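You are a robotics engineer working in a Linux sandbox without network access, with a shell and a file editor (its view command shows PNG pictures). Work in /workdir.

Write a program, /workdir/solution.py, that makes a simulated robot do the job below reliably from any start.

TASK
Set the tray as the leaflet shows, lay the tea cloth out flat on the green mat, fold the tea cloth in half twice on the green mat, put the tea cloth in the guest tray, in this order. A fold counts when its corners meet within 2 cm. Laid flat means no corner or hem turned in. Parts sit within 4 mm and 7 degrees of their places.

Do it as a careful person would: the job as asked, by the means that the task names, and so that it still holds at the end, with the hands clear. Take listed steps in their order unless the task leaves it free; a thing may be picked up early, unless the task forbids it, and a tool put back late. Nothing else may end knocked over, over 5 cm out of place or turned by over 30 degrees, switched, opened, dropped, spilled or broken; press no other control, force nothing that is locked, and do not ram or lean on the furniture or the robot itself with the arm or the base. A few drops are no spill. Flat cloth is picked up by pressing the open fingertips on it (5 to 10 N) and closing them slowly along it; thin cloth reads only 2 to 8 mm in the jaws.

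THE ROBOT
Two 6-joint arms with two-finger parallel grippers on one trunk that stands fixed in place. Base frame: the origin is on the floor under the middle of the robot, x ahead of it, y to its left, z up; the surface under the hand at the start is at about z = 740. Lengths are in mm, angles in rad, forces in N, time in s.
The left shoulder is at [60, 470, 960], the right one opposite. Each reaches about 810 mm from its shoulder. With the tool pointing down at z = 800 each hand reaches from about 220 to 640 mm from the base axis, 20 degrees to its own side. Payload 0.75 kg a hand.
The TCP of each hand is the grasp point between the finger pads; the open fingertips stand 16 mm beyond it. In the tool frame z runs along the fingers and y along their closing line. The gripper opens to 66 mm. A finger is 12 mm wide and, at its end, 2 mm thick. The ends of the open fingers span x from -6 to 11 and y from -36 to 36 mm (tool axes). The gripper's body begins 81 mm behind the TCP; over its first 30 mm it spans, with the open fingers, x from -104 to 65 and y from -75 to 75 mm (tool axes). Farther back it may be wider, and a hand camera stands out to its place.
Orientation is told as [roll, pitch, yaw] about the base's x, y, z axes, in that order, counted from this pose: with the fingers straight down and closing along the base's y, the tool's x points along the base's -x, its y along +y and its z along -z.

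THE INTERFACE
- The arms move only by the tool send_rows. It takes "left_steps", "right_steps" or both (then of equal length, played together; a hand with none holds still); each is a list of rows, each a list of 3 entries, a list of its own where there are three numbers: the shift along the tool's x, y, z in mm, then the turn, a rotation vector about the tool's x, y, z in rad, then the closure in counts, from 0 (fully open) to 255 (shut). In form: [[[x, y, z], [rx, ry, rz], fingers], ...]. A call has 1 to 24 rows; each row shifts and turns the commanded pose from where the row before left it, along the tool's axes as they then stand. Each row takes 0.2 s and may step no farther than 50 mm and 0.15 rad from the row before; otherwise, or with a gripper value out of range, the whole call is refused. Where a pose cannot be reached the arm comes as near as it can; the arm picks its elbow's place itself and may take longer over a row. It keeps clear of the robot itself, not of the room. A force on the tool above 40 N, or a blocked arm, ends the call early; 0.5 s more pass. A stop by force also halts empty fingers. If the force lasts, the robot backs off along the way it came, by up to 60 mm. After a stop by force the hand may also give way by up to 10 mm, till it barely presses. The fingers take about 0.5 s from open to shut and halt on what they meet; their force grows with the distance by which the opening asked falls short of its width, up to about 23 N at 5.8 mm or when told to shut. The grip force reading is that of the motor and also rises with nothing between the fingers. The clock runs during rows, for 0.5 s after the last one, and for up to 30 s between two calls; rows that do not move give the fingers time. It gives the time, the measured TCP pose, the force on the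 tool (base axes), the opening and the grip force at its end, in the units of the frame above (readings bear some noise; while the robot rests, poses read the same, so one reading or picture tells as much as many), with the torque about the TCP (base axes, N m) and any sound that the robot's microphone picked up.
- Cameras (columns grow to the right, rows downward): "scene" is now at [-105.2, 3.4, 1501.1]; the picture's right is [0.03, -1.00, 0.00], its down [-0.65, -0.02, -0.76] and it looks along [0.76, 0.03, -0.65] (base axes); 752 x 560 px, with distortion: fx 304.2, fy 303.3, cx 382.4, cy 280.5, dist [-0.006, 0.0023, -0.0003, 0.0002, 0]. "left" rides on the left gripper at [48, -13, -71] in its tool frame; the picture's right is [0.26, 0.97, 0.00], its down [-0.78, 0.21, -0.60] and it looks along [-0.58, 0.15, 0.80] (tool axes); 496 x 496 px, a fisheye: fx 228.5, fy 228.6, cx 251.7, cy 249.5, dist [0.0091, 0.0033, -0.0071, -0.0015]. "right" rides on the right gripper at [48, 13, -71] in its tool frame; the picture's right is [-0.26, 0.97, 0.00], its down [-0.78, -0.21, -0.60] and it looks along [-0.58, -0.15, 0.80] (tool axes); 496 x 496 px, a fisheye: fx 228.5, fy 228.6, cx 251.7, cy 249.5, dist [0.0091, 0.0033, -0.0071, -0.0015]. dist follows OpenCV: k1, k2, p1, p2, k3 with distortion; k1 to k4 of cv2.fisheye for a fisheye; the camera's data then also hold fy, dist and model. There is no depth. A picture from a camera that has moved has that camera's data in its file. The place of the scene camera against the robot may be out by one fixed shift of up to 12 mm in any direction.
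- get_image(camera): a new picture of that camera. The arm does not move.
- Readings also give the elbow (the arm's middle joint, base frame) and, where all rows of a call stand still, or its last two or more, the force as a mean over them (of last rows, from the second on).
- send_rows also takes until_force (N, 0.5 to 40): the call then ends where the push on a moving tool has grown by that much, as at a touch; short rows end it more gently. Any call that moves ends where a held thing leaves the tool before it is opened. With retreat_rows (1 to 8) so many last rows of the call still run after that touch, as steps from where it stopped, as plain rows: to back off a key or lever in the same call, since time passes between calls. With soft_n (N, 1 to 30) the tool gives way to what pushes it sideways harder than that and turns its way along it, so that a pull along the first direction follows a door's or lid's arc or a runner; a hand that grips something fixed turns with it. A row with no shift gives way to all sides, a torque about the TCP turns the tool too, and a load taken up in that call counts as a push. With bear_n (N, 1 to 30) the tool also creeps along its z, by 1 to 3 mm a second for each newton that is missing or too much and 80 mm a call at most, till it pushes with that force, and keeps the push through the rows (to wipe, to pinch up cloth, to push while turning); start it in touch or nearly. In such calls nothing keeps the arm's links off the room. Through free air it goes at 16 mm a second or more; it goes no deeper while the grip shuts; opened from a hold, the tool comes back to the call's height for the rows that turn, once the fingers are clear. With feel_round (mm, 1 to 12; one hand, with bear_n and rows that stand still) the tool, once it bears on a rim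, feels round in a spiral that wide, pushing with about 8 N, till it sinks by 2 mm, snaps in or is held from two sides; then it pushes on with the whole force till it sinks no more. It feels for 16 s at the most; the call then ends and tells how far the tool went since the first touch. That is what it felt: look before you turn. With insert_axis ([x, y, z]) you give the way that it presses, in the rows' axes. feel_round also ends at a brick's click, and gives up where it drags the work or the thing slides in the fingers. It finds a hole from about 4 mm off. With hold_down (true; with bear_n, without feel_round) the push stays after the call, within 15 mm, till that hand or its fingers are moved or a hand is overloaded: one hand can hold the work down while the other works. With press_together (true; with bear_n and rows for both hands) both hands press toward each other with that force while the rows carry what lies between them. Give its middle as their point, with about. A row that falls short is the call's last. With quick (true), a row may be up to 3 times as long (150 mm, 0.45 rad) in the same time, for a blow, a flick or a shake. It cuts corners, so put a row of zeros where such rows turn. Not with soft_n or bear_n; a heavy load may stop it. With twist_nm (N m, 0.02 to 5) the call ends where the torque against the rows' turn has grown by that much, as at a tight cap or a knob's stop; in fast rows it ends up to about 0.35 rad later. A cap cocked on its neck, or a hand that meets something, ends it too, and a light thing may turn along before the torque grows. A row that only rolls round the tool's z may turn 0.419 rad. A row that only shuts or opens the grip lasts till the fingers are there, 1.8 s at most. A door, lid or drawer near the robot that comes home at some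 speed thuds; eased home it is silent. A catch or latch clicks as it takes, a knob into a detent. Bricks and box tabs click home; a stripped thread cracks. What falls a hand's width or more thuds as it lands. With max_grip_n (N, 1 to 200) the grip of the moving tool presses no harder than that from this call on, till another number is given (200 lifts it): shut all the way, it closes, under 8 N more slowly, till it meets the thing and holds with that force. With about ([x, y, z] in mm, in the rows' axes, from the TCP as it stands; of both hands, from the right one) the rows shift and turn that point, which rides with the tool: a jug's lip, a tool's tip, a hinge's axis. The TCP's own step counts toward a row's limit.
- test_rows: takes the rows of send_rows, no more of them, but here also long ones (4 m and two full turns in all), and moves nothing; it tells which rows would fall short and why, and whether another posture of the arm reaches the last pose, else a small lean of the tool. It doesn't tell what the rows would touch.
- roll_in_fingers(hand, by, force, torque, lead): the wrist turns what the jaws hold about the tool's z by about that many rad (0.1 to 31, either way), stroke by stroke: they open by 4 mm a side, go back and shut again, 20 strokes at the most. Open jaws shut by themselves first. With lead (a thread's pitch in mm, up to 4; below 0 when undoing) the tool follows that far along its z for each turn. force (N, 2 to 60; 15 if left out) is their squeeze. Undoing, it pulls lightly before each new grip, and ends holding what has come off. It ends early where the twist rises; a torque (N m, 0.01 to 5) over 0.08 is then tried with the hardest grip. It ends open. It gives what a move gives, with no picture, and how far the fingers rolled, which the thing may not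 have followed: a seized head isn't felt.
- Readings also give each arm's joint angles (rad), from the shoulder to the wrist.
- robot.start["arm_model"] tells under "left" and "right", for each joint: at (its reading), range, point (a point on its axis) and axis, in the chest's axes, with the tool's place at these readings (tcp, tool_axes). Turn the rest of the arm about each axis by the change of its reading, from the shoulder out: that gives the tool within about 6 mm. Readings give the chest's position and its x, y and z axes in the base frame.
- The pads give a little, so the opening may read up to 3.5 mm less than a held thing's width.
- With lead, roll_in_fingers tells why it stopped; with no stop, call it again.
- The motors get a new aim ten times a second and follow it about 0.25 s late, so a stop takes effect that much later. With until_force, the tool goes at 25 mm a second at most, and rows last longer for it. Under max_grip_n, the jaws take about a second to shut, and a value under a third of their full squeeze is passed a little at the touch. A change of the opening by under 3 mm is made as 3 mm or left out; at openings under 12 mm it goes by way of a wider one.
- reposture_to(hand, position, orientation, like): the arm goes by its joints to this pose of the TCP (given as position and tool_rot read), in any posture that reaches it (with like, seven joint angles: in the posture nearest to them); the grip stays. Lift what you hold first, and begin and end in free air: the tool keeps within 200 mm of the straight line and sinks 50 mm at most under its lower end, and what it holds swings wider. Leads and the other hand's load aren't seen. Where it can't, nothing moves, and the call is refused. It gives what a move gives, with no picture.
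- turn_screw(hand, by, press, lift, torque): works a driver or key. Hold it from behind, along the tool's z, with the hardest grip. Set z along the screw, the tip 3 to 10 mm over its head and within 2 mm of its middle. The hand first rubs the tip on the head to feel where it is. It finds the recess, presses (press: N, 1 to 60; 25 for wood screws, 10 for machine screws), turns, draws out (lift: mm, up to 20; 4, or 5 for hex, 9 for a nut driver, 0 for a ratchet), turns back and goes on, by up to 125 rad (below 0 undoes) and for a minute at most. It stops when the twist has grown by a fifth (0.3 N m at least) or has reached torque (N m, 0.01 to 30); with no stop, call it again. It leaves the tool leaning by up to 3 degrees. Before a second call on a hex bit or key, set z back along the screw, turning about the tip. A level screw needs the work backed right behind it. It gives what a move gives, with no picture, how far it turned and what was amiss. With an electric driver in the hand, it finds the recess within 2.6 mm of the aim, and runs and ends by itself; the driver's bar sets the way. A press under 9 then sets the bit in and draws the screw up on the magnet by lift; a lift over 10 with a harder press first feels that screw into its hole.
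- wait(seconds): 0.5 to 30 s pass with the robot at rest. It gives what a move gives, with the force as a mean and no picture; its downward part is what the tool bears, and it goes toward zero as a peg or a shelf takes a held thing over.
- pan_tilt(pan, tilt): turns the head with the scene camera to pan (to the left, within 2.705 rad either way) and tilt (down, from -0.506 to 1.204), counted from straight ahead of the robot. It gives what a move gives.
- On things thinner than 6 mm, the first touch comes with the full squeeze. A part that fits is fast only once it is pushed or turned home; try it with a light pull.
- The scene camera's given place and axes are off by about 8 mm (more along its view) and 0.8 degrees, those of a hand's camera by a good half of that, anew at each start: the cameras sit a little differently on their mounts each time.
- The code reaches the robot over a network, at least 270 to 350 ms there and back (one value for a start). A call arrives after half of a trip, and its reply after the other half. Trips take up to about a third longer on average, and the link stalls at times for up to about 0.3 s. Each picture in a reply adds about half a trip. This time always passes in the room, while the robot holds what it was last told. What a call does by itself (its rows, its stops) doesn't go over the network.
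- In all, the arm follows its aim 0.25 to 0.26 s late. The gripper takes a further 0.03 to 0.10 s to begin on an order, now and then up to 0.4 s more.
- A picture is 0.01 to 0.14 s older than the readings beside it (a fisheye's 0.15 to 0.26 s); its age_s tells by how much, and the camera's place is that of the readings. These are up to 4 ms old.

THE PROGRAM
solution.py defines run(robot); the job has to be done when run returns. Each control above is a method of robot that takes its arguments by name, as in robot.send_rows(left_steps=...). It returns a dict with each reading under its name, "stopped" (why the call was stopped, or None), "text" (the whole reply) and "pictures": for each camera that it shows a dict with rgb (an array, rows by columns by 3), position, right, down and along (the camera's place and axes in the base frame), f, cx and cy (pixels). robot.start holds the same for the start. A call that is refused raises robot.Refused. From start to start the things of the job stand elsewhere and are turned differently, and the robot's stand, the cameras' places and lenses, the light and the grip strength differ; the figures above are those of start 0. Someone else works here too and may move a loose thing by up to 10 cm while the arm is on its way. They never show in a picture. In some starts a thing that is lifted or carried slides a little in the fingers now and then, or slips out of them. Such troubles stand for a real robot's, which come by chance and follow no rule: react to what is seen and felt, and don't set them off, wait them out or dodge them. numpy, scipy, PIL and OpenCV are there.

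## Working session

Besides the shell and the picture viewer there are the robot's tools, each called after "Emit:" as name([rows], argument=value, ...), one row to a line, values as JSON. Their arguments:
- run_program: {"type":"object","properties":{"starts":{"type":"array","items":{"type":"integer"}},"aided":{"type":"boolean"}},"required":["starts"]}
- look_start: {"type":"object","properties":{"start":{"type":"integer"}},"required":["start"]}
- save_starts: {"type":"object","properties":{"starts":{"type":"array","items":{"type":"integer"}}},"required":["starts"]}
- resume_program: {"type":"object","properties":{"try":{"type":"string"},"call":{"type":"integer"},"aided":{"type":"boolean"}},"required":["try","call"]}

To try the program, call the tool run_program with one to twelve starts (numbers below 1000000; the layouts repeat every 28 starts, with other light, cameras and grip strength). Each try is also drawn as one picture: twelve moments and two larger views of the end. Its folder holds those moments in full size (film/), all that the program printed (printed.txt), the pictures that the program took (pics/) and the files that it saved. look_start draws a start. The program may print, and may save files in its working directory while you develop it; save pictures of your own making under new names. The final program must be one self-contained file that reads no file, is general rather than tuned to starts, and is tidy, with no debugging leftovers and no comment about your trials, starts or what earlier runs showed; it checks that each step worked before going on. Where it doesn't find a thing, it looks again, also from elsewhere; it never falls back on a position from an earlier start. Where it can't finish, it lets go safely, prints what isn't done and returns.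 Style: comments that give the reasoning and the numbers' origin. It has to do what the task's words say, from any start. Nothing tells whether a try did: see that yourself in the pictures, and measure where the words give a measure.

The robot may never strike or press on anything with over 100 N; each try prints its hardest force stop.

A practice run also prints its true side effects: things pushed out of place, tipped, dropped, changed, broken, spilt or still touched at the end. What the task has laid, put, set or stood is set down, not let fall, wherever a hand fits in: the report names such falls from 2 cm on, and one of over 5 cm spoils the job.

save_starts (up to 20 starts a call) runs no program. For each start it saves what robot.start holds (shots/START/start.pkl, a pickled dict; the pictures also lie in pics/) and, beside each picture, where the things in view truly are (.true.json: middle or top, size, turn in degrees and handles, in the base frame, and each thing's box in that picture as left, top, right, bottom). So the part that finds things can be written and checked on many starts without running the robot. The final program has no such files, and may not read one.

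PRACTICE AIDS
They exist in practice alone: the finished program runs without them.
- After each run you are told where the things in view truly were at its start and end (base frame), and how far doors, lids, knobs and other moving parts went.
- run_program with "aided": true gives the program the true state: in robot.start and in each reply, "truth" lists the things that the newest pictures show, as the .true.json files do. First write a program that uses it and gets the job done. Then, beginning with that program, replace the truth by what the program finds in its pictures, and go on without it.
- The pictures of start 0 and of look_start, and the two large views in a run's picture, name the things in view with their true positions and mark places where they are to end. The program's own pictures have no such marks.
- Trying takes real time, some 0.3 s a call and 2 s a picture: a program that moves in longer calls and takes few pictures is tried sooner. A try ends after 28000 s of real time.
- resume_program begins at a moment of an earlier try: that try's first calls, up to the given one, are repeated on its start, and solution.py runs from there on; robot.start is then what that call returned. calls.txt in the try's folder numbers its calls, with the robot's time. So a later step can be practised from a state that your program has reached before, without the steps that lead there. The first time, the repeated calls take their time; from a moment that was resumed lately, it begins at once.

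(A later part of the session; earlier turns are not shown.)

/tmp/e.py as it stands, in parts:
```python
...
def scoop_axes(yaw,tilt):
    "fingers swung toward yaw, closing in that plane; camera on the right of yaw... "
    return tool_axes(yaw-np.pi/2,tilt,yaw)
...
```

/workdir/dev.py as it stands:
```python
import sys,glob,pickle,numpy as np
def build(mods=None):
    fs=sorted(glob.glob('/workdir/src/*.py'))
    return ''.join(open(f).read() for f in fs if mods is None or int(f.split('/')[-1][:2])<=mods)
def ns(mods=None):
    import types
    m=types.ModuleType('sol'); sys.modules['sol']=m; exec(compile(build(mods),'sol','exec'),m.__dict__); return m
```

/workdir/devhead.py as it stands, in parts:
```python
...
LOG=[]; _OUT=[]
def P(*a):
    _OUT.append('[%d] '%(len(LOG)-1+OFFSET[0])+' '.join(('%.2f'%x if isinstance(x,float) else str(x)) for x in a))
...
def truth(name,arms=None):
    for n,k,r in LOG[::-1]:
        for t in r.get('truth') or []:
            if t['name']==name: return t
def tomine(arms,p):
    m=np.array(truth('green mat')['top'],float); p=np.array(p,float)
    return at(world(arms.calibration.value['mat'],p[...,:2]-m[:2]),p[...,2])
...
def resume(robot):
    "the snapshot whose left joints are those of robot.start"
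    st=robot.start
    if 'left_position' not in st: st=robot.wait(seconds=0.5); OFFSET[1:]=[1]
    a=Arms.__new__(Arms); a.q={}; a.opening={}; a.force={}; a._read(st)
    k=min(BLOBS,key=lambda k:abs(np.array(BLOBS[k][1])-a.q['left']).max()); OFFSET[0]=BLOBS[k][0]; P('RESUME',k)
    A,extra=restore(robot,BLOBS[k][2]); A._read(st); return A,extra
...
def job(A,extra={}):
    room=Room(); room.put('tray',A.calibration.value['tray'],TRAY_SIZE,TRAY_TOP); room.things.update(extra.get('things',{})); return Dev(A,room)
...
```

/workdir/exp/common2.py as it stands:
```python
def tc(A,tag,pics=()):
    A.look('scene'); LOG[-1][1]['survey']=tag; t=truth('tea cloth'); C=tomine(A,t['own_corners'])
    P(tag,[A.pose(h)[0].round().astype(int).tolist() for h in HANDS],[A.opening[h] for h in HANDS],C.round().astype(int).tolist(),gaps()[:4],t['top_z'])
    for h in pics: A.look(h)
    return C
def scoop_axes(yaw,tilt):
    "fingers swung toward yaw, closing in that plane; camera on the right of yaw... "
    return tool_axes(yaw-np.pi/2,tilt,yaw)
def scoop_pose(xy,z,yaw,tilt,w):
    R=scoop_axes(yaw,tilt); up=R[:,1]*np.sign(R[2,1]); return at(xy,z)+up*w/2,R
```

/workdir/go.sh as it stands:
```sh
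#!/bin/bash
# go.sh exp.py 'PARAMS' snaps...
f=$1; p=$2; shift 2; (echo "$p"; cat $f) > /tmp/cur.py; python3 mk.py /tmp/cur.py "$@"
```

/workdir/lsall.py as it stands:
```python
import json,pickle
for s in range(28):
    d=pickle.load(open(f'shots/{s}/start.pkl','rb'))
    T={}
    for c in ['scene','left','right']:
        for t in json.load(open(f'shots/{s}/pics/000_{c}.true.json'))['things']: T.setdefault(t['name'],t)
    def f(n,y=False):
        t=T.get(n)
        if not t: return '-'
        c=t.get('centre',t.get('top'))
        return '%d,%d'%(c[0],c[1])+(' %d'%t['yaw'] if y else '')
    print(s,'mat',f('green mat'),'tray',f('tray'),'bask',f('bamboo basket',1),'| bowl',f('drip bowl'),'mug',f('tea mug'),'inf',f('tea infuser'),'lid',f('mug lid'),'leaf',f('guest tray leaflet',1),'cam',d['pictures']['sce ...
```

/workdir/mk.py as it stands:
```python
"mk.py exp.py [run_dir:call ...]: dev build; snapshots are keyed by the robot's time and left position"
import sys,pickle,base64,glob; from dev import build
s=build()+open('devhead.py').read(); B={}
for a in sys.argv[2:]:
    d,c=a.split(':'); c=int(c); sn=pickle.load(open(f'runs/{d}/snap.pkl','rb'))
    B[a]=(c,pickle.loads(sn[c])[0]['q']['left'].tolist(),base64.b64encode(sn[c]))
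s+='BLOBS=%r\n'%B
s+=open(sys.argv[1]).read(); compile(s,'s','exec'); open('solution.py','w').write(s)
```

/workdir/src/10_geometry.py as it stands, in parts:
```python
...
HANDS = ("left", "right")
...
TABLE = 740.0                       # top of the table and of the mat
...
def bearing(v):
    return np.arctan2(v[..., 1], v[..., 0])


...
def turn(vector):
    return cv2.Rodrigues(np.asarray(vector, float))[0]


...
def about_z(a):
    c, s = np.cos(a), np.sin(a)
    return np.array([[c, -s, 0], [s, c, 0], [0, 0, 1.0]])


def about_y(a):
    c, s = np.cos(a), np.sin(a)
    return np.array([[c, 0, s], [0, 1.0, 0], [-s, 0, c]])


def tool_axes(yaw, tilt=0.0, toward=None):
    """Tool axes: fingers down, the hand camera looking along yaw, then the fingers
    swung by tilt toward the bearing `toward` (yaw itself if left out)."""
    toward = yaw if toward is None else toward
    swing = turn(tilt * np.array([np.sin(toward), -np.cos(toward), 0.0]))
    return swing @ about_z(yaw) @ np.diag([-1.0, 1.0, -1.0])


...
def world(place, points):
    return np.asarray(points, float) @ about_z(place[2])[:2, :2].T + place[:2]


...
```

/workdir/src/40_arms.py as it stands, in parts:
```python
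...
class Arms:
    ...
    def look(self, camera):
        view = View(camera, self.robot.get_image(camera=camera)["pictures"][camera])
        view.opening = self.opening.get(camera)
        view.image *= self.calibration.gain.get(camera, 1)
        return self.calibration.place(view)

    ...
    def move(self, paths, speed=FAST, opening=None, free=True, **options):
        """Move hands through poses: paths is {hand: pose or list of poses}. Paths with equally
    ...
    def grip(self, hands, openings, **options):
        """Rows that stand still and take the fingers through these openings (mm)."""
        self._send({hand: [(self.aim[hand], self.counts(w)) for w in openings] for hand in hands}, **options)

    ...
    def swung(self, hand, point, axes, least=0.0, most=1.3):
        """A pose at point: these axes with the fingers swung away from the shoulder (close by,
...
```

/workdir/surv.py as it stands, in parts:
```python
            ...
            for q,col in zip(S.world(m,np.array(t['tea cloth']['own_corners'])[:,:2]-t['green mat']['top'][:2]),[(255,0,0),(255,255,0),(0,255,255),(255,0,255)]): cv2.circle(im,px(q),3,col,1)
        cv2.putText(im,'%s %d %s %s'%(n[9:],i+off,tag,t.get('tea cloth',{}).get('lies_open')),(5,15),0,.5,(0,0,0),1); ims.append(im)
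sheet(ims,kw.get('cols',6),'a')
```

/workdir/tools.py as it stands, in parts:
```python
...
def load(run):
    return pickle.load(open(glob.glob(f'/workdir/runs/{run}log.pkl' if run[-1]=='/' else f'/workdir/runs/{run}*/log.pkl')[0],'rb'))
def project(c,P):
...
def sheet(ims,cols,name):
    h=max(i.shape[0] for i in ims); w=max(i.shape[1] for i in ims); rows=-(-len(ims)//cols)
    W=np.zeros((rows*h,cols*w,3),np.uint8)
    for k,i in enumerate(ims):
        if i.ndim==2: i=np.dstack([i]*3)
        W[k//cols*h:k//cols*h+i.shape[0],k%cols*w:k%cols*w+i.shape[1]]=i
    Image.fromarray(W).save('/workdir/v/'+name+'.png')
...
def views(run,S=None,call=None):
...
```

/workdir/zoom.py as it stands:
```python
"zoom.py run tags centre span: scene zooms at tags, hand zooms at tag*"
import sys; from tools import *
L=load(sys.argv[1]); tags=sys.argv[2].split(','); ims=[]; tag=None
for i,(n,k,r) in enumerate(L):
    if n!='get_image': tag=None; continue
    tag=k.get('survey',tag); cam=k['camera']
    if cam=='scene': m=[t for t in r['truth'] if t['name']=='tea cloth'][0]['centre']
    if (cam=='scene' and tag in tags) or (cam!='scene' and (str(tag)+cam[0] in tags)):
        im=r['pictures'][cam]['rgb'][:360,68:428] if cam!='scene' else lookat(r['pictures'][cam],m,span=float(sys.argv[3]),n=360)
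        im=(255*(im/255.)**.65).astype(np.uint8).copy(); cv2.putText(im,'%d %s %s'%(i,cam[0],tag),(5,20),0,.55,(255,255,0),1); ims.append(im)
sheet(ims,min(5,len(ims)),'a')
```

```bash
cd /workdir; cat runs/077_start22/out.txt | cut -c1-200; python3 zoom.py 077 prer,pre2,hang1,hang1r,one,liftr,top,topr,arcr,two 360 2>&1
```

```text
[122] RESUME 034_start22:122
[124] SURVEY in t 292 area 0.97 lack 0.6 0.98 749.00 [[295, -129, 743], [591, -112, 745], [581, 176, 741], [281, 168, 744]] [296, 300, 297, 288, 418, 418]
[124] SNAP
[124] 21.60
[124] aim off [3.2, 2.0]
[126] press ('l', 'x 3.5 y -2.9 z 3.3 roll -0.6 tilt 20 F 8 up -2') ('r', 'x 4.8 y 2.8 z 3.0 roll 0.4 tilt 20 F 5 up -2')
[129] pinched [2.2, 2.2]
[130] pre [[435, 74, 751], [437, -9, 751]] [2.2, 2.2] [[306, -125, 745], [572, -85, 743], [565, 171, 741], [293, 162, 744]] [269, 272, 287, 256] 767.00
[136] SURVEY first_ t 323 area 0.82 lack 6.2 0.85 766.00 [[306, -127, 745], [571, -84, 743], [566, 171, 741], [293, 162, 744]] [268, 273, 289, 255, 395, 371]
[136] SNAP
[137] pre2 [[290, 642, 983], [288, -639, 982]] [20.2, 20.0] [[306, -126, 745], [571, -84, 743], [566, 171, 741], [293, 163, 744]] [268, 273, 289, 255] 766.00
[137] aim off [-4.8, 2.1]
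[141] press ('l', 'x -2.0 y 1.9 z 2.0 roll 0.5 tilt 0 F 9 up 1') ('r', 'x 0.1 y -1.2 z 1.8 roll -0.5 tilt 0 F 8 up -2')
[144] pinched [8.6, 2.2]
[148] hang1 [[517, 148, 913], [518, -119, 913]] [2.6, 2.2] [[512, -148, 795], [536, -132, 813], [513, 159, 805], [505, 149, 778]] [29, 13, 297, 292] 922.00
[150] {'left': array([ 0.1, -0.1,  1. ]), 'right': array([0.7, 0.4, 0.6])}
[153] laid [[340, 148, 750], [336, -119, 748]] [2.9, 2.2] [[456, -147, 744], [453, -125, 746], [451, 166, 741], [469, 154, 741]] [22, 22, 301, 291] 768.00
[155] {'left': array([ 2.5, -1.4,  0.7]), 'right': array([ 0.4,  2.6, -2.1])}
[160] SURVEY first_ t 378 area 0.49 box 155 312 0.52 754.00 [[456, -147, 744], [453, -125, 746], [452, 166, 741], [469, 154, 741]] [22, 21, 301, 291, 313, 279]
[160] SNAP
[161] one [[291, 639, 984], [291, -639, 982]] [13.9, 14.3] [[456, -147, 744], [453, -125, 746], [452, 166, 741], [469, 154, 741]] [22, 21, 301, 291] 754.00
[162] start [[291, 639, 984], [291, -639, 982]] [13.9, 14.3] [[456, -147, 744], [453, -125, 746], [452, 166, 741], [469, 154, 741]] [22, 21, 301, 291] 754.00
[165] press ('l', 'x -3.5 y 2.8 z 2.6 roll 0.5 tilt 23 F 3 up -2')
[168] gripped [[319, -128, 746], [292, -640, 983]] [1.8, 14.3] [[444, -154, 744], [445, -131, 746], [454, 159, 741], [470, 146, 741]] [23, 21, 301, 290] 754.00
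[172] lift [[341, -102, 835], [409, -170, 783]] [1.8, 40.3] [[432, -156, 742], [435, -133, 744], [454, 157, 741], [470, 144, 741]] [23, 21, 302, 291] 843.00
[173] edge [ 433.6 -144.1] [-0.9  0.3]
[173] room [12, 6, 8, 10]
[175] under [[342, -101, 836], [418, -103, 758]] [1.8, 40.3] [[445, -150, 760], [445, -128, 752], [454, 157, 741], [470, 144, 741]] [22, 21, 295, 285] 844.00
[179] shut [[344, -100, 838], [413, -114, 747]] [1.8, 2.6] [[445, -141, 770], [439, -118, 768], [456, 146, 741], [471, 131, 741]] [24, 21, 273, 265] 846.00
[181] in hand [[-32.0, -4.0, -34.0], [-26.0, 12.0, -17.0]]
[181] SNAP
[186] hang [[340, -169, 1043], [450, -170, 1027]] [1.8, 2.6] [[474, -199, 1052], [473, -178, 1048], [470, -161, 760], [479, -167, 769]] [21, 11, 32, 17] 1054.00
[191] top [[338, 84, 888], [448, 87, 883]] [1.8, 2.6] [[471, 60, 909], [471, 77, 904], [485, -80, 742], [484, -80, 745]] [17, 1, 141, 158] 909.00
[192] in hand [[-24.0, -4.0, -37.0], [-24.0, 6.0, -22.0]]
[192] SNAP
[195] arc [[357, -67, 762], [464, -55, 749]] [1.8, 2.6] [[490, -82, 773], [489, -61, 771], [485, -73, 743], [485, -72, 745]] [21, 1, 11, 13] 775.00
[201] SURVEY first_ t 463 area 0.26 box 163 168 0.27 763.00 [[494, -100, 742], [493, -79, 749], [485, -75, 742], [486, -75, 744]] [21, 1, 26, 9, 27, 8]
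[201] SNAP
[202] two [[292, 640, 986], [287, -638, 985]] [23.8, 23.5] [[494, -100, 742], [493, -79, 749], [485, -75, 742], [486, -75, 744]] [21, 1, 26, 9] 763.00
[202] real 469.23
```

View /workdir/v/a.png

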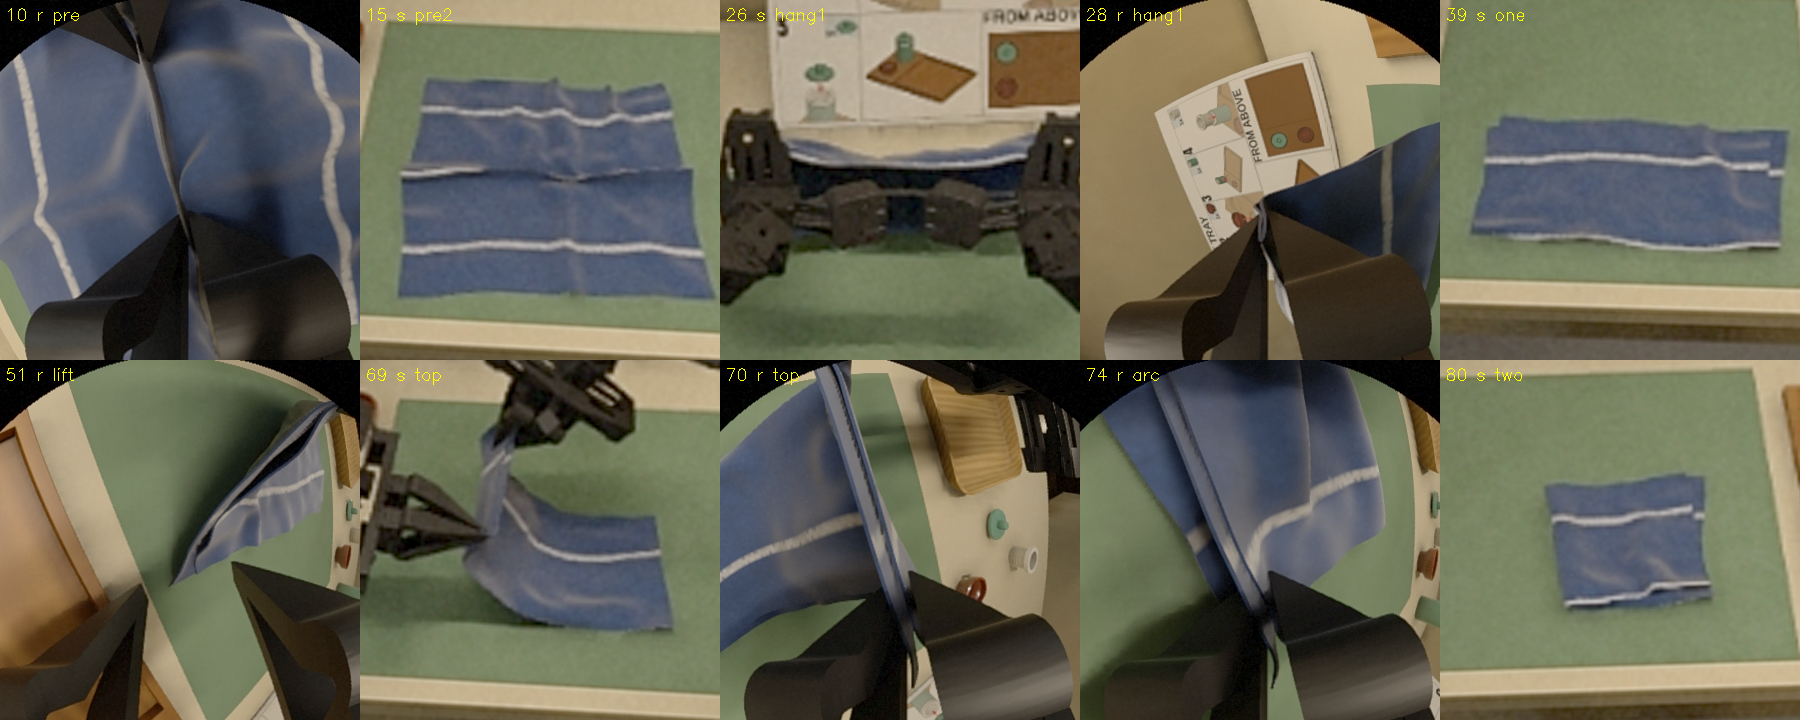

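```bash
cd /workdir
cat > exp/e51.py <<'EOF'
@harness
def run(robot):
    A,x=resume(robot); J=job(A,x); held,foot,u=x['held'],x['foot'],x['u']
    RK=tool_axes(bearing(-u),.4); X=450; L=272
    def both(X,y,z,th=1.57,ds=DS,tw=0,span=SPAN):
        d=np.array([0,-np.cos(th),np.sin(th)]); ps=np.array([X,y,TABLE+z]); pk=ps-about_z(tw)@[span,0,0]-ds*d; s=th/1.57
        return {'right':A.swung('right',ps,about_z(tw)@scoop_axes(np.pi/2,.73-SR*s)),'left':A.swung('left',pk,about_z(tw)@about_y(-.15*(1-s))@turn([-.25*(1-s)*(z>60)-ROT*s,0,0])@RK)}
    def go(pts,v=12,**k):
        ps=[both(*p,**k) for p in pts]; A.move({h:[p[h] for p in ps] for h in HANDS},v)
    def ft(tag,pic=True):
        A.look('scene'); LOG[-1][1]['survey']=tag; C=tomine(A,truth('tea cloth')['own_corners']); P(tag,'foot',C[foot].round().astype(int).tolist(),'d',(C[2]-C[3]).round())
    go([(X-15,-115,70,.4),(X,-115,140,1.1),(X,-100,220,1.57),(X,-80,L+25,1.57)])
    def lay(dx=0,v=12,**k):
        go([(X-dx,-110,L+25),(X-dx,YF-50,L+15)],20,**k); A.grip(HANDS,[0]*4); ft('hang')
        go([(X-dx*.8,YF-20,L-5),(X-dx*.3,YF+40,L-20),(X,YF+100,L*.82),(X,YF+150,L*.69),(X,YF+205,140)],v,**k)
    def up(**k): go([(X,YF+150,L*.75),(X,YF+80,L+10)],20,**k)
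    for name,k in (('dx+',dict(dx=45)),('dx-',dict(dx=-60)),('Shigh',dict(ds=12)),('Khigh',dict(ds=-32)),('tw+',dict(tw=.35)),('tw-',dict(tw=-.35)),('fast',dict(v=40))):
        try: lay(**k)
        except Exception as e: P(name,e)
        ft(name); k.pop('dx',0); k.pop('v',0); up(**k)
    lay(); ft('plain')
    go([(X+40,YF+205,140)]); ft('right'); go([(X-20,YF+205,140)]); ft('left')
    go([(X,YF+215,60),(X,YF+255,40)]); ft('drag'); up()
    go([(X,40,L+25),(X,60,L+15)],20); A.grip(HANDS,[0]*4); ft('hang')
    go([(X,30,L-5),(X,-30,L-20),(X,-90,L*.82),(X,-140,L*.69),(X,-195,140)]); ft('upright')
    go([(X,-140,L*.75),(X,-70,L+10)],20); lay(); ft('plain')
EOF
(cat exp/common2.py exp/e51.py) > /tmp/e.py; ./go.sh /tmp/e.py "$(cat /tmp/base.txt)" 071_start22:162 2>&1; rm v/a.png
```

```text
(no output)
```

Emit:
resume_program(try="071_start22", call=162, aided=true)

```text
start 22: the program ran to its end; ended at 519 s after 60 calls; force stops 0; side effects: gt cloth is still touched; picture: runs/078_start22/film.png
truly, at the start (base frame, mm): drip bowl middle [605.0, 271.0, 755.0], turned -81.0 degrees; tea mug middle [740.0, 322.0, 777.0], turned 99.0 degrees; tea infuser middle [618.0, 445.0, 764.0], turned -53.0 degrees; mug lid middle [527.0, 377.0, 754.0], turned 92.0 degrees; tea cloth middle [361.0, 362.0, 760.0], its own corners [[282.0, 439.0, 750.0], [296.0, 270.0, 749.0], [430.0, 276.0, 745.0], [437.0, 454.0, 745.0]], 32% lying open; green mat top [465.0, 30.0, 740.0], turned -90.0 degrees; tray top [413.0, -300.0, 746.0], turned -90.0 degrees; bamboo basket middle [363.0, 362.0, 755.0], turned -88.0 degrees
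truly, at the end (base frame, mm): drip bowl middle [605.0, 271.0, 755.0], turned -81.0 degrees; tea mug middle [740.0, 322.0, 777.0], turned 99.0 degrees; tea infuser middle [618.0, 445.0, 764.0], turned -53.0 degrees; mug lid middle [527.0, 377.0, 754.0], turned 92.0 degrees; tea cloth middle [394.0, 50.0, 789.0], its own corners [[449.0, 62.0, 897.0], [444.0, 63.0, 902.0], [497.0, -31.0, 743.0], [477.0, -48.0, 743.0]], 32% lying open; green mat top [465.0, 30.0, 740.0], turned -90.0 degrees; tray top [413.0, -300.0, 746.0], turned -90.0 degrees; bamboo basket middle [363.0, 360.0, 755.0], turned -88.0 degrees; guest tray middle [460.0, -300.0, 748.0], turned 180.0 degrees; guest tray leaflet middle [837.0, -19.0, 873.0], turned -86.0 degrees
```

```bash
cd /workdir; cat runs/078_start22/out.txt | cut -c1-200; python3 zoom.py 078 dx+,dx-,Shigh,Khigh,tw+,tw-,fast,plain,drag,upright 360 2>&1
```

```text
[162] RESUME 071_start22:162
[167] hang foot [[428, -162, 764], [420, -164, 762]] d [8. 2. 2.]
[170] dx+ foot [[484, -77, 743], [470, -83, 744]] d [14.  6. -1.]
[174] hang foot [[541, -167, 767], [534, -170, 765]] d [7. 3. 2.]
[177] dx- foot [[507, -61, 743], [484, -76, 743]] d [23. 15.  0.]
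[181] hang foot [[520, -134, 777], [507, -154, 772]] d [13. 20.  5.]
[184] Shigh foot [[533, -55, 743], [506, -75, 746]] d [27. 20. -3.]
[188] hang foot [[451, -167, 768], [436, -173, 765]] d [15.  6.  3.]
[191] Khigh foot [[461, -73, 743], [434, -87, 742]] d [27. 14.  1.]
[195] hang foot [[470, -158, 765], [461, -164, 762]] d [9. 6. 3.]
[198] tw+ foot [[520, -65, 744], [501, -76, 743]] d [19. 11.  1.]
[202] hang foot [[482, -184, 770], [471, -181, 767]] d [11. -3.  3.]
[205] tw- foot [[489, -59, 743], [464, -70, 744]] d [25. 11. -1.]
[209] hang foot [[474, -170, 764], [463, -172, 761]] d [11.  2.  3.]
[211] fast foot [[503, -67, 743], [481, -77, 743]] d [22. 10.  0.]
[215] hang foot [[481, -169, 766], [470, -171, 763]] d [11.  2.  3.]
[218] plain foot [[498, -70, 743], [476, -83, 743]] d [22. 13.  0.]
[220] right foot [[495, -77, 743], [469, -84, 743]] d [26.  7.  0.]
[222] left foot [[497, -31, 743], [477, -48, 743]] d [20. 17.  0.]
[222] Traceback (most recent call last):
  File "solution.py", line 1583, in go
    try: f(Rec(robot))
         ~^^^^^^^^^^^^
  File "solution.py", line 1667, in run
    go([(X,YF+215,60),(X,YF+255,40)]); ft('drag'); up()
    ~~^^^^^^^^^^^^^^^^^^^^^^^^^^^^^^^
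  File "solution.py", line 1653, in go
    ps=[both(*p,**k) for p in pts]; A.move({h:[p[h] for p in ps] for h in HANDS},v)
                                    ~~~~~~^^^^^^^^^^^^^^^^^^^^^^^^^^^^^^^^^^^^^^^^^
  File "solution.py", line 596, in move
    lengths = {hand: self._lengths(hand, path) for hand, path in paths.items()}
                     ~~~~~~~~~~~~~^^^^^^^^^^^^
  File "solution.py", line 588, in _lengths
    return [max(norm(b[0] - a[0]), TURN_ARM * norm(turn_of(a[1].T @ b[1])), 1e-3)
                     ~^^^
TypeError: 'NoneType' object is not subscriptable

[222] real 333.91
```

View /workdir/v/a.png

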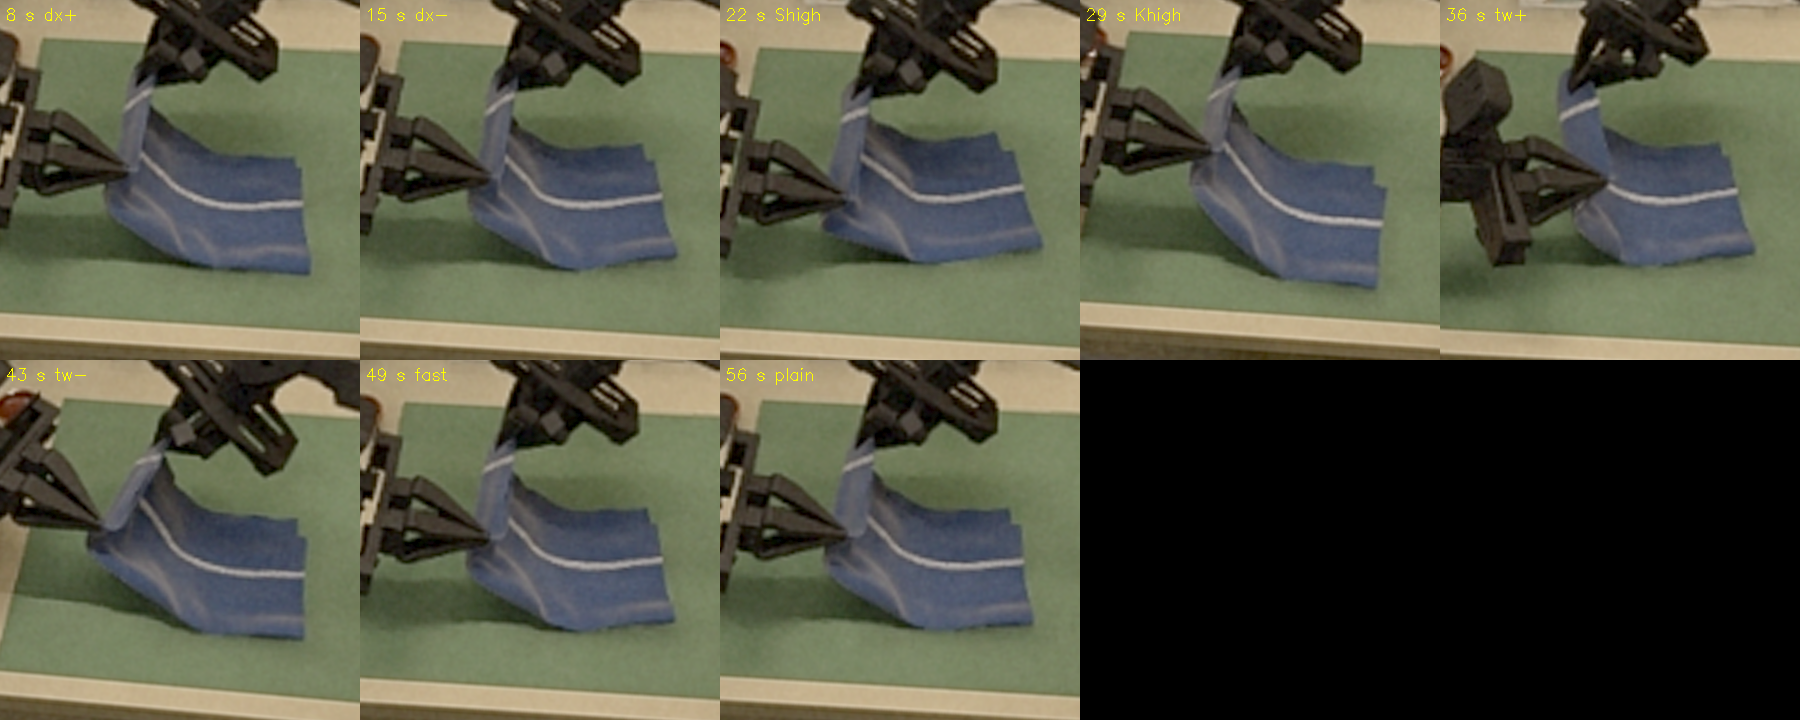

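```bash
cd /workdir
python3 - <<'EOF'
s=open('exp/e51.py').read()
i=s.index('    def lay(')
s=s[:i]+'''    def lay(xs,v=12,tw=0,zs=(L+15,L-5,L-20,L*.82,L*.69,140),ys=(-50,-20,40,100,150,205)):
        go([(X+xs[0],-110,L+25),(X+xs[0],YF+ys[0],zs[0])],24,tw=tw); A.grip(HANDS,[0]*4); ft('hang')
        go([(X+a,YF+b,c) for a,b,c in zip(xs[1:],ys[1:],zs[1:])],v,tw=tw)
    def up(**k): go([(X,YF+150,L*.75),(X,YF+80,L+10)],24,**k)
    for name,k in (('a',dict(xs=(-45,-36,-13,0,0,0))),('b',dict(xs=(-60,-40,10,20,10,0))),('c',dict(xs=(-60,-60,-30,20,15,0))),('d',dict(xs=(-60,-10,10,10,0,0),zs=(L+10,L-12,L-25,L*.82,L*.69,140))),
                   ('e',dict(xs=(-60,-40,0,0,-10,-20),tw=.35)),('f',dict(xs=(-70,-50,-20,10,25,25))),('g',dict(xs=(-70,-40,30,30,10,0),ys=(-50,-35,10,90,150,205))),('h',dict(xs=(-45,-36,-13,0,0,0))),('p',dict(xs=(0,)*6))):
        try: lay(**k)
        except Exception as e: P(name,e)
        ft(name); A.look('right'); up(tw=k.get('tw',0))
'''
open('exp/e52.py','w').write(s)
EOF
(cat exp/common2.py exp/e52.py) > /tmp/e.py; ./go.sh /tmp/e.py "$(cat /tmp/base.txt)" 071_start22:162 2>&1; rm v/a.png
```

```text
(no output)
```

Emit:
resume_program(try="071_start22", call=162, aided=true)

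```text
start 22: the program ran to its end; ended at 539 s after 74 calls; force stops 0; side effects: gt cloth is still touched; picture: runs/079_start22/film.png
truly, at the start (base frame, mm): drip bowl middle [605.0, 271.0, 755.0], turned -81.0 degrees; tea mug middle [740.0, 322.0, 777.0], turned 99.0 degrees; tea infuser middle [618.0, 445.0, 764.0], turned -53.0 degrees; mug lid middle [527.0, 377.0, 754.0], turned 92.0 degrees; tea cloth middle [361.0, 362.0, 760.0], its own corners [[282.0, 439.0, 750.0], [296.0, 270.0, 749.0], [430.0, 276.0, 745.0], [437.0, 454.0, 745.0]], 32% lying open; green mat top [465.0, 30.0, 740.0], turned -90.0 degrees; tray top [413.0, -300.0, 746.0], turned -90.0 degrees; bamboo basket middle [363.0, 362.0, 755.0], turned -88.0 degrees
truly, at the end (base frame, mm): drip bowl middle [605.0, 271.0, 755.0], turned -81.0 degrees; tea mug middle [740.0, 322.0, 777.0], turned 99.0 degrees; tea infuser middle [618.0, 445.0, 764.0], turned -53.0 degrees; mug lid middle [527.0, 377.0, 754.0], turned 92.0 degrees; tea cloth middle [403.0, -29.0, 898.0], its own corners [[466.0, -62.0, 1041.0], [462.0, -60.0, 1045.0], [476.0, -33.0, 754.0], [466.0, -37.0, 753.0]], 8% lying open; green mat top [465.0, 30.0, 740.0], turned -90.0 degrees; tray top [413.0, -300.0, 746.0], turned -90.0 degrees; guest tray middle [460.0, -300.0, 748.0], turned 180.0 degrees; guest tray leaflet middle [837.0, -19.0, 873.0], turned -86.0 degrees
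```

```bash
cd /workdir; cat runs/079_start22/out.txt | cut -c1-200; python3 zoom.py 079 a,b,c,d,e,f,g,h,br,gr 360 2>&1
```

```text
[162] RESUME 071_start22:162
[167] hang foot [[428, -161, 764], [420, -163, 761]] d [8. 2. 3.]
[170] a foot [[486, -76, 743], [468, -82, 743]] d [18.  6.  0.]
[175] hang foot [[419, -167, 766], [411, -169, 764]] d [8. 2. 2.]
[178] b foot [[506, -66, 743], [490, -74, 744]] d [16.  8. -1.]
[183] hang foot [[416, -168, 765], [408, -170, 763]] d [8. 2. 2.]
[186] c foot [[501, -64, 743], [484, -72, 743]] d [17.  8.  0.]
[191] hang foot [[425, -169, 764], [417, -170, 762]] d [8. 1. 2.]
[194] d foot [[501, -70, 743], [488, -76, 744]] d [13.  6. -1.]
[199] hang foot [[411, -162, 765], [405, -167, 763]] d [6. 5. 2.]
[202] e foot [[504, -66, 743], [492, -75, 744]] d [12.  9. -1.]
[207] hang foot [[412, -170, 766], [404, -173, 764]] d [8. 3. 2.]
[210] f foot [[496, -83, 743], [481, -87, 744]] d [15.  4. -1.]
[215] hang foot [[412, -169, 766], [405, -172, 764]] d [7. 3. 2.]
[218] g foot [[517, -62, 743], [505, -69, 744]] d [12.  7. -1.]
[223] hang foot [[433, -169, 765], [426, -172, 763]] d [7. 3. 2.]
[226] h foot [[492, -79, 743], [479, -84, 744]] d [13.  5. -1.]
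[231] hang foot [[485, -173, 767], [479, -175, 765]] d [6. 2. 2.]
[234] p foot [[502, -74, 743], [483, -84, 743]] d [19. 10.  0.]
[236] real 370.72
```

View /workdir/v/a.png

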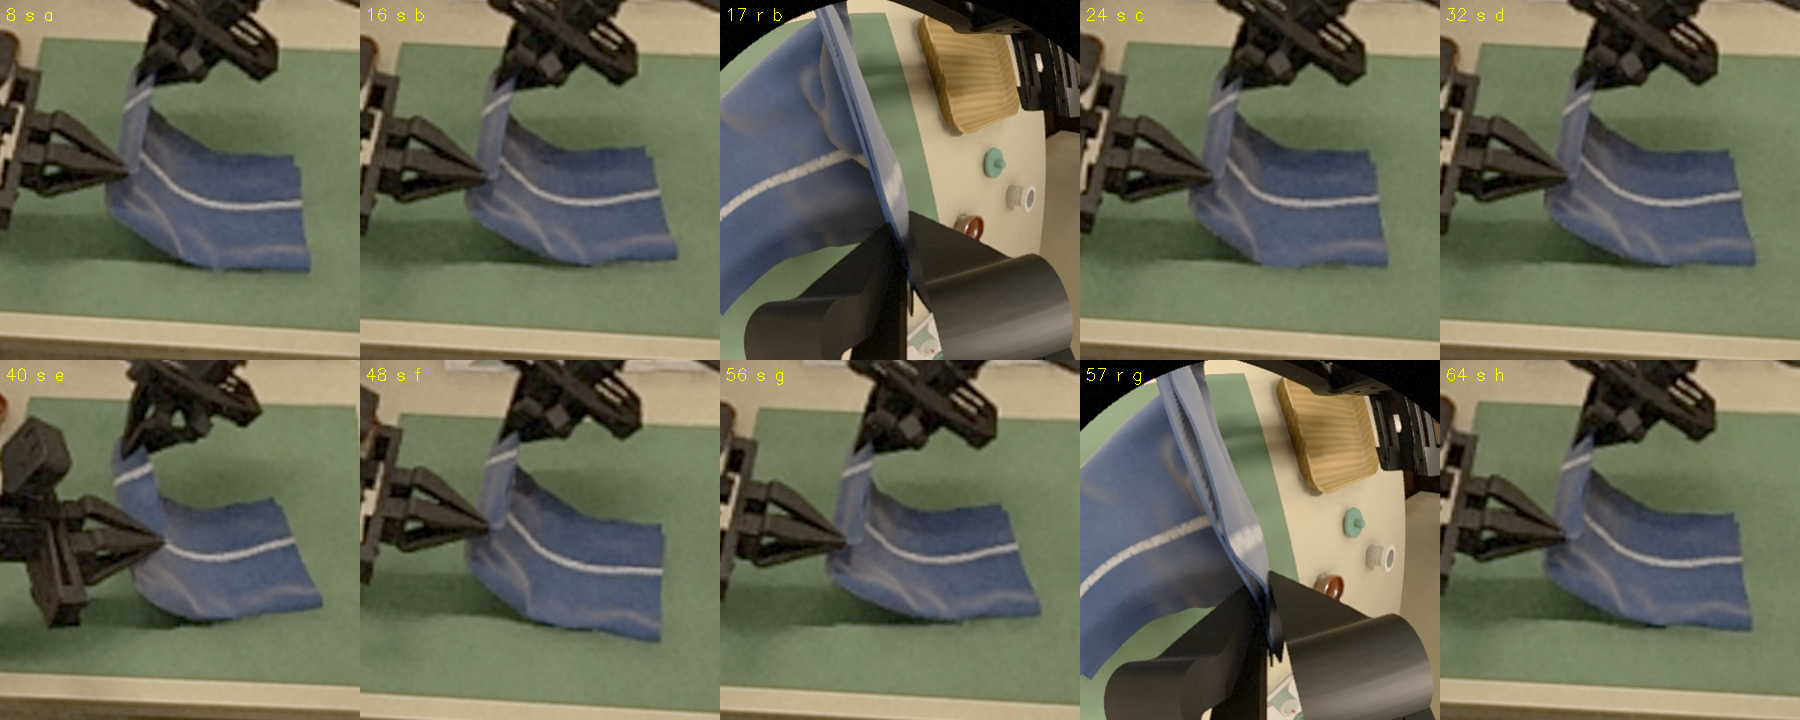

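```bash
cd /workdir
cat > full.py <<'EOF'
"full.py run tagcam,...: whole pictures with the true corners"
import sys; from tools import *
import dev
S=dev.ns(); ims=[]
for spec in sys.argv[1:]:
    run,tags=spec.split(':'); tags=tags.split(','); V,c,S=views(run,S); L=load(run); tag=None; m=None
    for i,(n,k,r) in enumerate(L):
        if n!='get_image': tag=None; continue
        tag=k.get('survey',tag); v=V[i]
        if 'green mat' in v.truth: m=v.truth['green mat']['top'][:2]
        if 'tea cloth' in v.truth: T=v.truth['tea cloth']
        if str(tag)+v.name[0] in tags:
            im=(255*(np.clip(v.image,0,255)/255.)**.65).astype(np.uint8).copy(); C=np.array(T['own_corners'],float); C[:,:2]=S.world(c.value['mat'],C[:,:2]-m); px=v.project(C)
            if v.name=='scene':
                o=np.clip(px.mean(0).astype(int)-83,0,None); im=cv2.resize(im[o[1]:o[1]+165,o[0]:o[0]+165],None,fx=3,fy=3,interpolation=cv2.INTER_CUBIC); px=(px-o)*3+1
            for j,p in enumerate(px): cv2.circle(im,tuple(int(a) for a in p),4,[(255,0,0),(255,255,0),(0,255,255),(255,0,255)][j],1)
            cv2.putText(im,'%s %d %s %s'%(run,i,v.name[0],tag),(5,20),0,.55,(255,255,0),1); ims.append(im)
sheet(ims,min(4,len(ims)),'a')
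EOF
python3 full.py 077:liftr,underr,shutl,shutr,hangl,hangs,tops,arcr 2>&1
```

```text
(no output)
```

View /workdir/v/a.png

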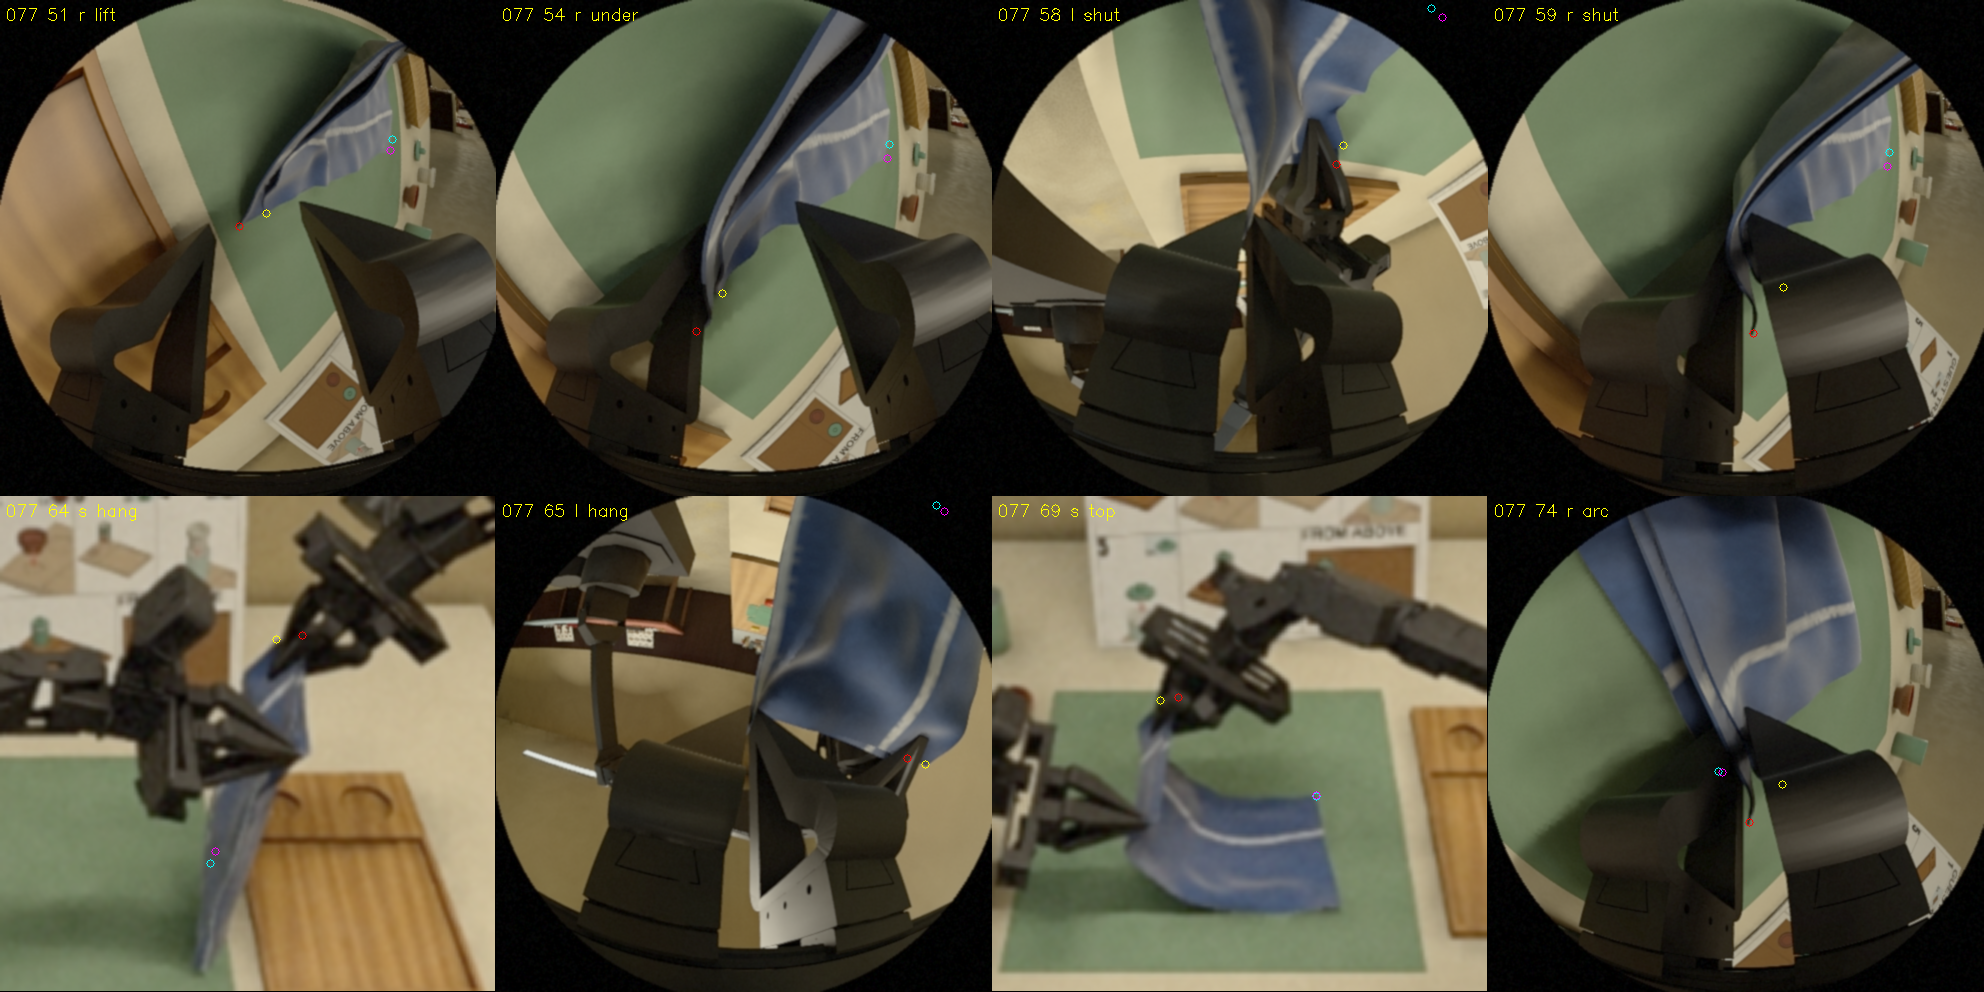

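```bash
cd /workdir && python3 lsall.py 2>&1 | cut -c1-200; cat t12.py | head -40
```

```text
0 mat 465,30 tray 413,-300 bask 418,321 -102 | bowl 538,494 mug 589,247 inf 747,346 lid 633,352 leaf - cam [-105.    3. 1501.] 304.2 []
1 mat 465,-70 tray 413,-400 bask 386,236 -86 | bowl 536,140 mug 731,277 inf 547,336 lid 690,407 leaf - cam [-134.  -12. 1467.] 321.8 []
2 mat 415,80 tray 363,-250 bask 368,294 -87 | bowl 573,312 mug 638,443 inf 712,342 lid 548,469 leaf - cam [-121.    7. 1479.] 321.6 []
3 mat 465,-70 tray 413,-400 bask 369,230 -85 | bowl 553,397 mug 676,148 inf 548,145 lid 628,264 leaf - cam [-108.   -2. 1496.] 302.3 []
4 mat 465,-70 tray 413,-400 bask 385,255 -96 | bowl 659,155 mug 549,310 inf 487,432 lid 682,267 leaf 794,-163 -89 cam [-112.  -16. 1492.] 313.9 []
5 mat 465,-70 tray 413,-400 bask 374,207 -87 | bowl 585,190 mug 694,234 inf 677,322 lid 451,430 leaf - cam [-112.   -6. 1491.] 366.6 []
6 mat 465,30 tray 413,-300 bask 383,272 -105 | bowl 599,381 mug 684,438 inf 620,255 lid 545,245 leaf - cam [-120.    8. 1480.] 395.6 []
7 mat 515,-70 tray 463,-400 bask - | bowl 593,142 mug 664,329 inf 692,202 lid 588,232 leaf - cam [-131.    2. 1468.] 292.1 []
8 mat 465,-70 tray 413,-400 bask 382,160 -75 | bowl 688,400 mug 639,197 inf 722,298 lid 509,395 leaf - cam [-111.   -5. 1491.] 393.4 []
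9 mat 465,30 tray 413,-300 bask 378,328 -86 | bowl 526,368 mug 691,249 inf 639,360 lid 521,493 leaf - cam [-127.    6. 1472.] 306.7 []
10 mat 465,30 tray 413,-300 bask 401,279 -120 | bowl 519,467 mug 593,157 inf 598,364 lid 761,400 leaf - cam [-114.    2. 1487.] 382.1 []
11 mat 465,-70 tray 413,-400 bask 394,220 -99 | bowl 723,344 mug 667,259 inf 546,242 lid 548,343 leaf 690,-36 -94 cam [-122.  -22. 1480.] 331.0 []
12 mat 465,-70 tray 413,-400 bask 373,202 -86 | bowl 565,144 mug 646,233 inf 653,365 lid 536,233 leaf - cam [-127.   -6. 1472.] 379.2 []
13 mat 465,-70 tray 413,-400 bask 379,234 -86 | bowl 574,242 mug 583,157 inf 699,277 lid 551,337 leaf - cam [-128.    2. 1471.] 364.6 []
14 mat 465,-70 tray 413,-400 bask 394,307 -87 | bowl 545,394 mug 604,204 inf 726,281 lid 609,306 leaf - cam [-110.   -7. 1494.] 378.0 []
15 mat 415,-120 tray 363,-450 bask 348,253 -90 | bowl 635,261 mug 575,130 inf 479,59 lid 546,344 leaf - cam [-125.  -14. 1475.] 351.3 []
16 mat 465,30 tray 413,-300 bask 390,286 -88 | bowl 581,385 mug 623,260 inf 754,381 lid 689,485 leaf - cam [-111.   17. 1493.] 338.9 []
17 mat 465,-20 tray 413,-350 bask 387,272 -102 | bowl 535,477 mug 664,272 inf 578,272 lid 695,392 leaf - cam [-115.  -13. 1487.] 316.8 []
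18 mat 465,30 tray 413,-300 bask 399,380 -72 | bowl 587,402 mug 741,437 inf 753,345 lid 627,505 leaf - cam [-118.   10. 1482.] 391.3 []
19 mat 465,-70 tray 413,-400 bask 368,185 -88 | bowl 602,161 mug 501,351 inf 739,307 lid 628,263 leaf - cam [-110.  -10. 1493.] 330.8 []
20 mat 465,-70 tray 413,-400 bask 394,311 -93 | bowl 555,184 mug 654,319 inf 678,207 lid 576,417 leaf - cam [-121.  -12. 1479.] 300.5 []
21 mat 465,-70 tray 413,-400 bask 380,235 -94 | bowl 590,265 mug 434,447 inf 701,355 lid 588,360 leaf - cam [-113.   -7. 1489.] 296.6 []
22 mat 465,30 tray 413,-300 bask 363,362 -88 | bowl 605,271 mug 740,322 inf 618,445 lid 527,377 leaf - cam [-131.   15. 1470.] 290.5 []
23 mat 415,-170 tray 363,-500 bask 356,79 -87 | bowl 554,92 mug 648,218 inf 456,314 lid 652,97 leaf 696,-227 -89 cam [-126.   -7. 1474.] 326.0 []
24 mat 465,-70 tray 413,-400 bask 383,172 -97 | bowl 728,397 mug 568,178 inf 677,295 lid 553,284 leaf - cam [-118.   -7. 1482.] 354.3 []
25 mat 415,-120 tray 363,-450 bask 348,158 -90 | bowl 509,240 mug 536,127 inf 650,199 lid 432,384 leaf 768,-175 -98 cam [-133.   -8. 1467.] 332.4 []
26 mat 465,-70 tray 413,-400 bask 367,235 -90 | bowl 605,430 mug 540,234 inf 593,332 lid 712,299 leaf - cam [-106.    5. 1499.] 334.3 []
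27 mat 465,-70 tray 413,-400 bask 422,222 -107 | bowl 600,258 mug 645,146 inf 709,364 lid 606,349 leaf - cam [-116.  -25. 1489.] 295.6 []
import sys,json,time; import dev
S=dev.ns(); globals().update({k:v for k,v in S.__dict__.items() if k[:2]!='__'}); np.set_printoptions(precision=2,suppress=True,linewidth=200)
def layout(s):
    T={}
    for c in ['scene','left','right']:
        for t in json.load(open(f'shots/{s}/pics/000_{c}.true.json'))['things']: T.setdefault(t['name'],t)
    mat=np.r_[T['green mat']['top'][:2],0.]; tray=mat+[-5,-330,0]
    A=Arms.__new__(Arms); A.calibration=Calibration(mat,tray); room=Room(); room.put('tray',tray,TRAY_SIZE,TRAY_TOP)
    b=T.get('bamboo basket',{'centre':[437,230,0],'yaw':-90}); room.put('basket',np.r_[b['centre'][:2],np.radians(b['yaw']+90)],BASKET_SIZE,BASKET_TOP,25.)
    room.put('mug',np.r_[tray[:2]+[103,-50],0],(60,60),860.,30.); room.put('bowl',np.r_[tray[:2]+[103,50],0],(60,60),780.,30.)
    return A,Cloth(A,room),T
```

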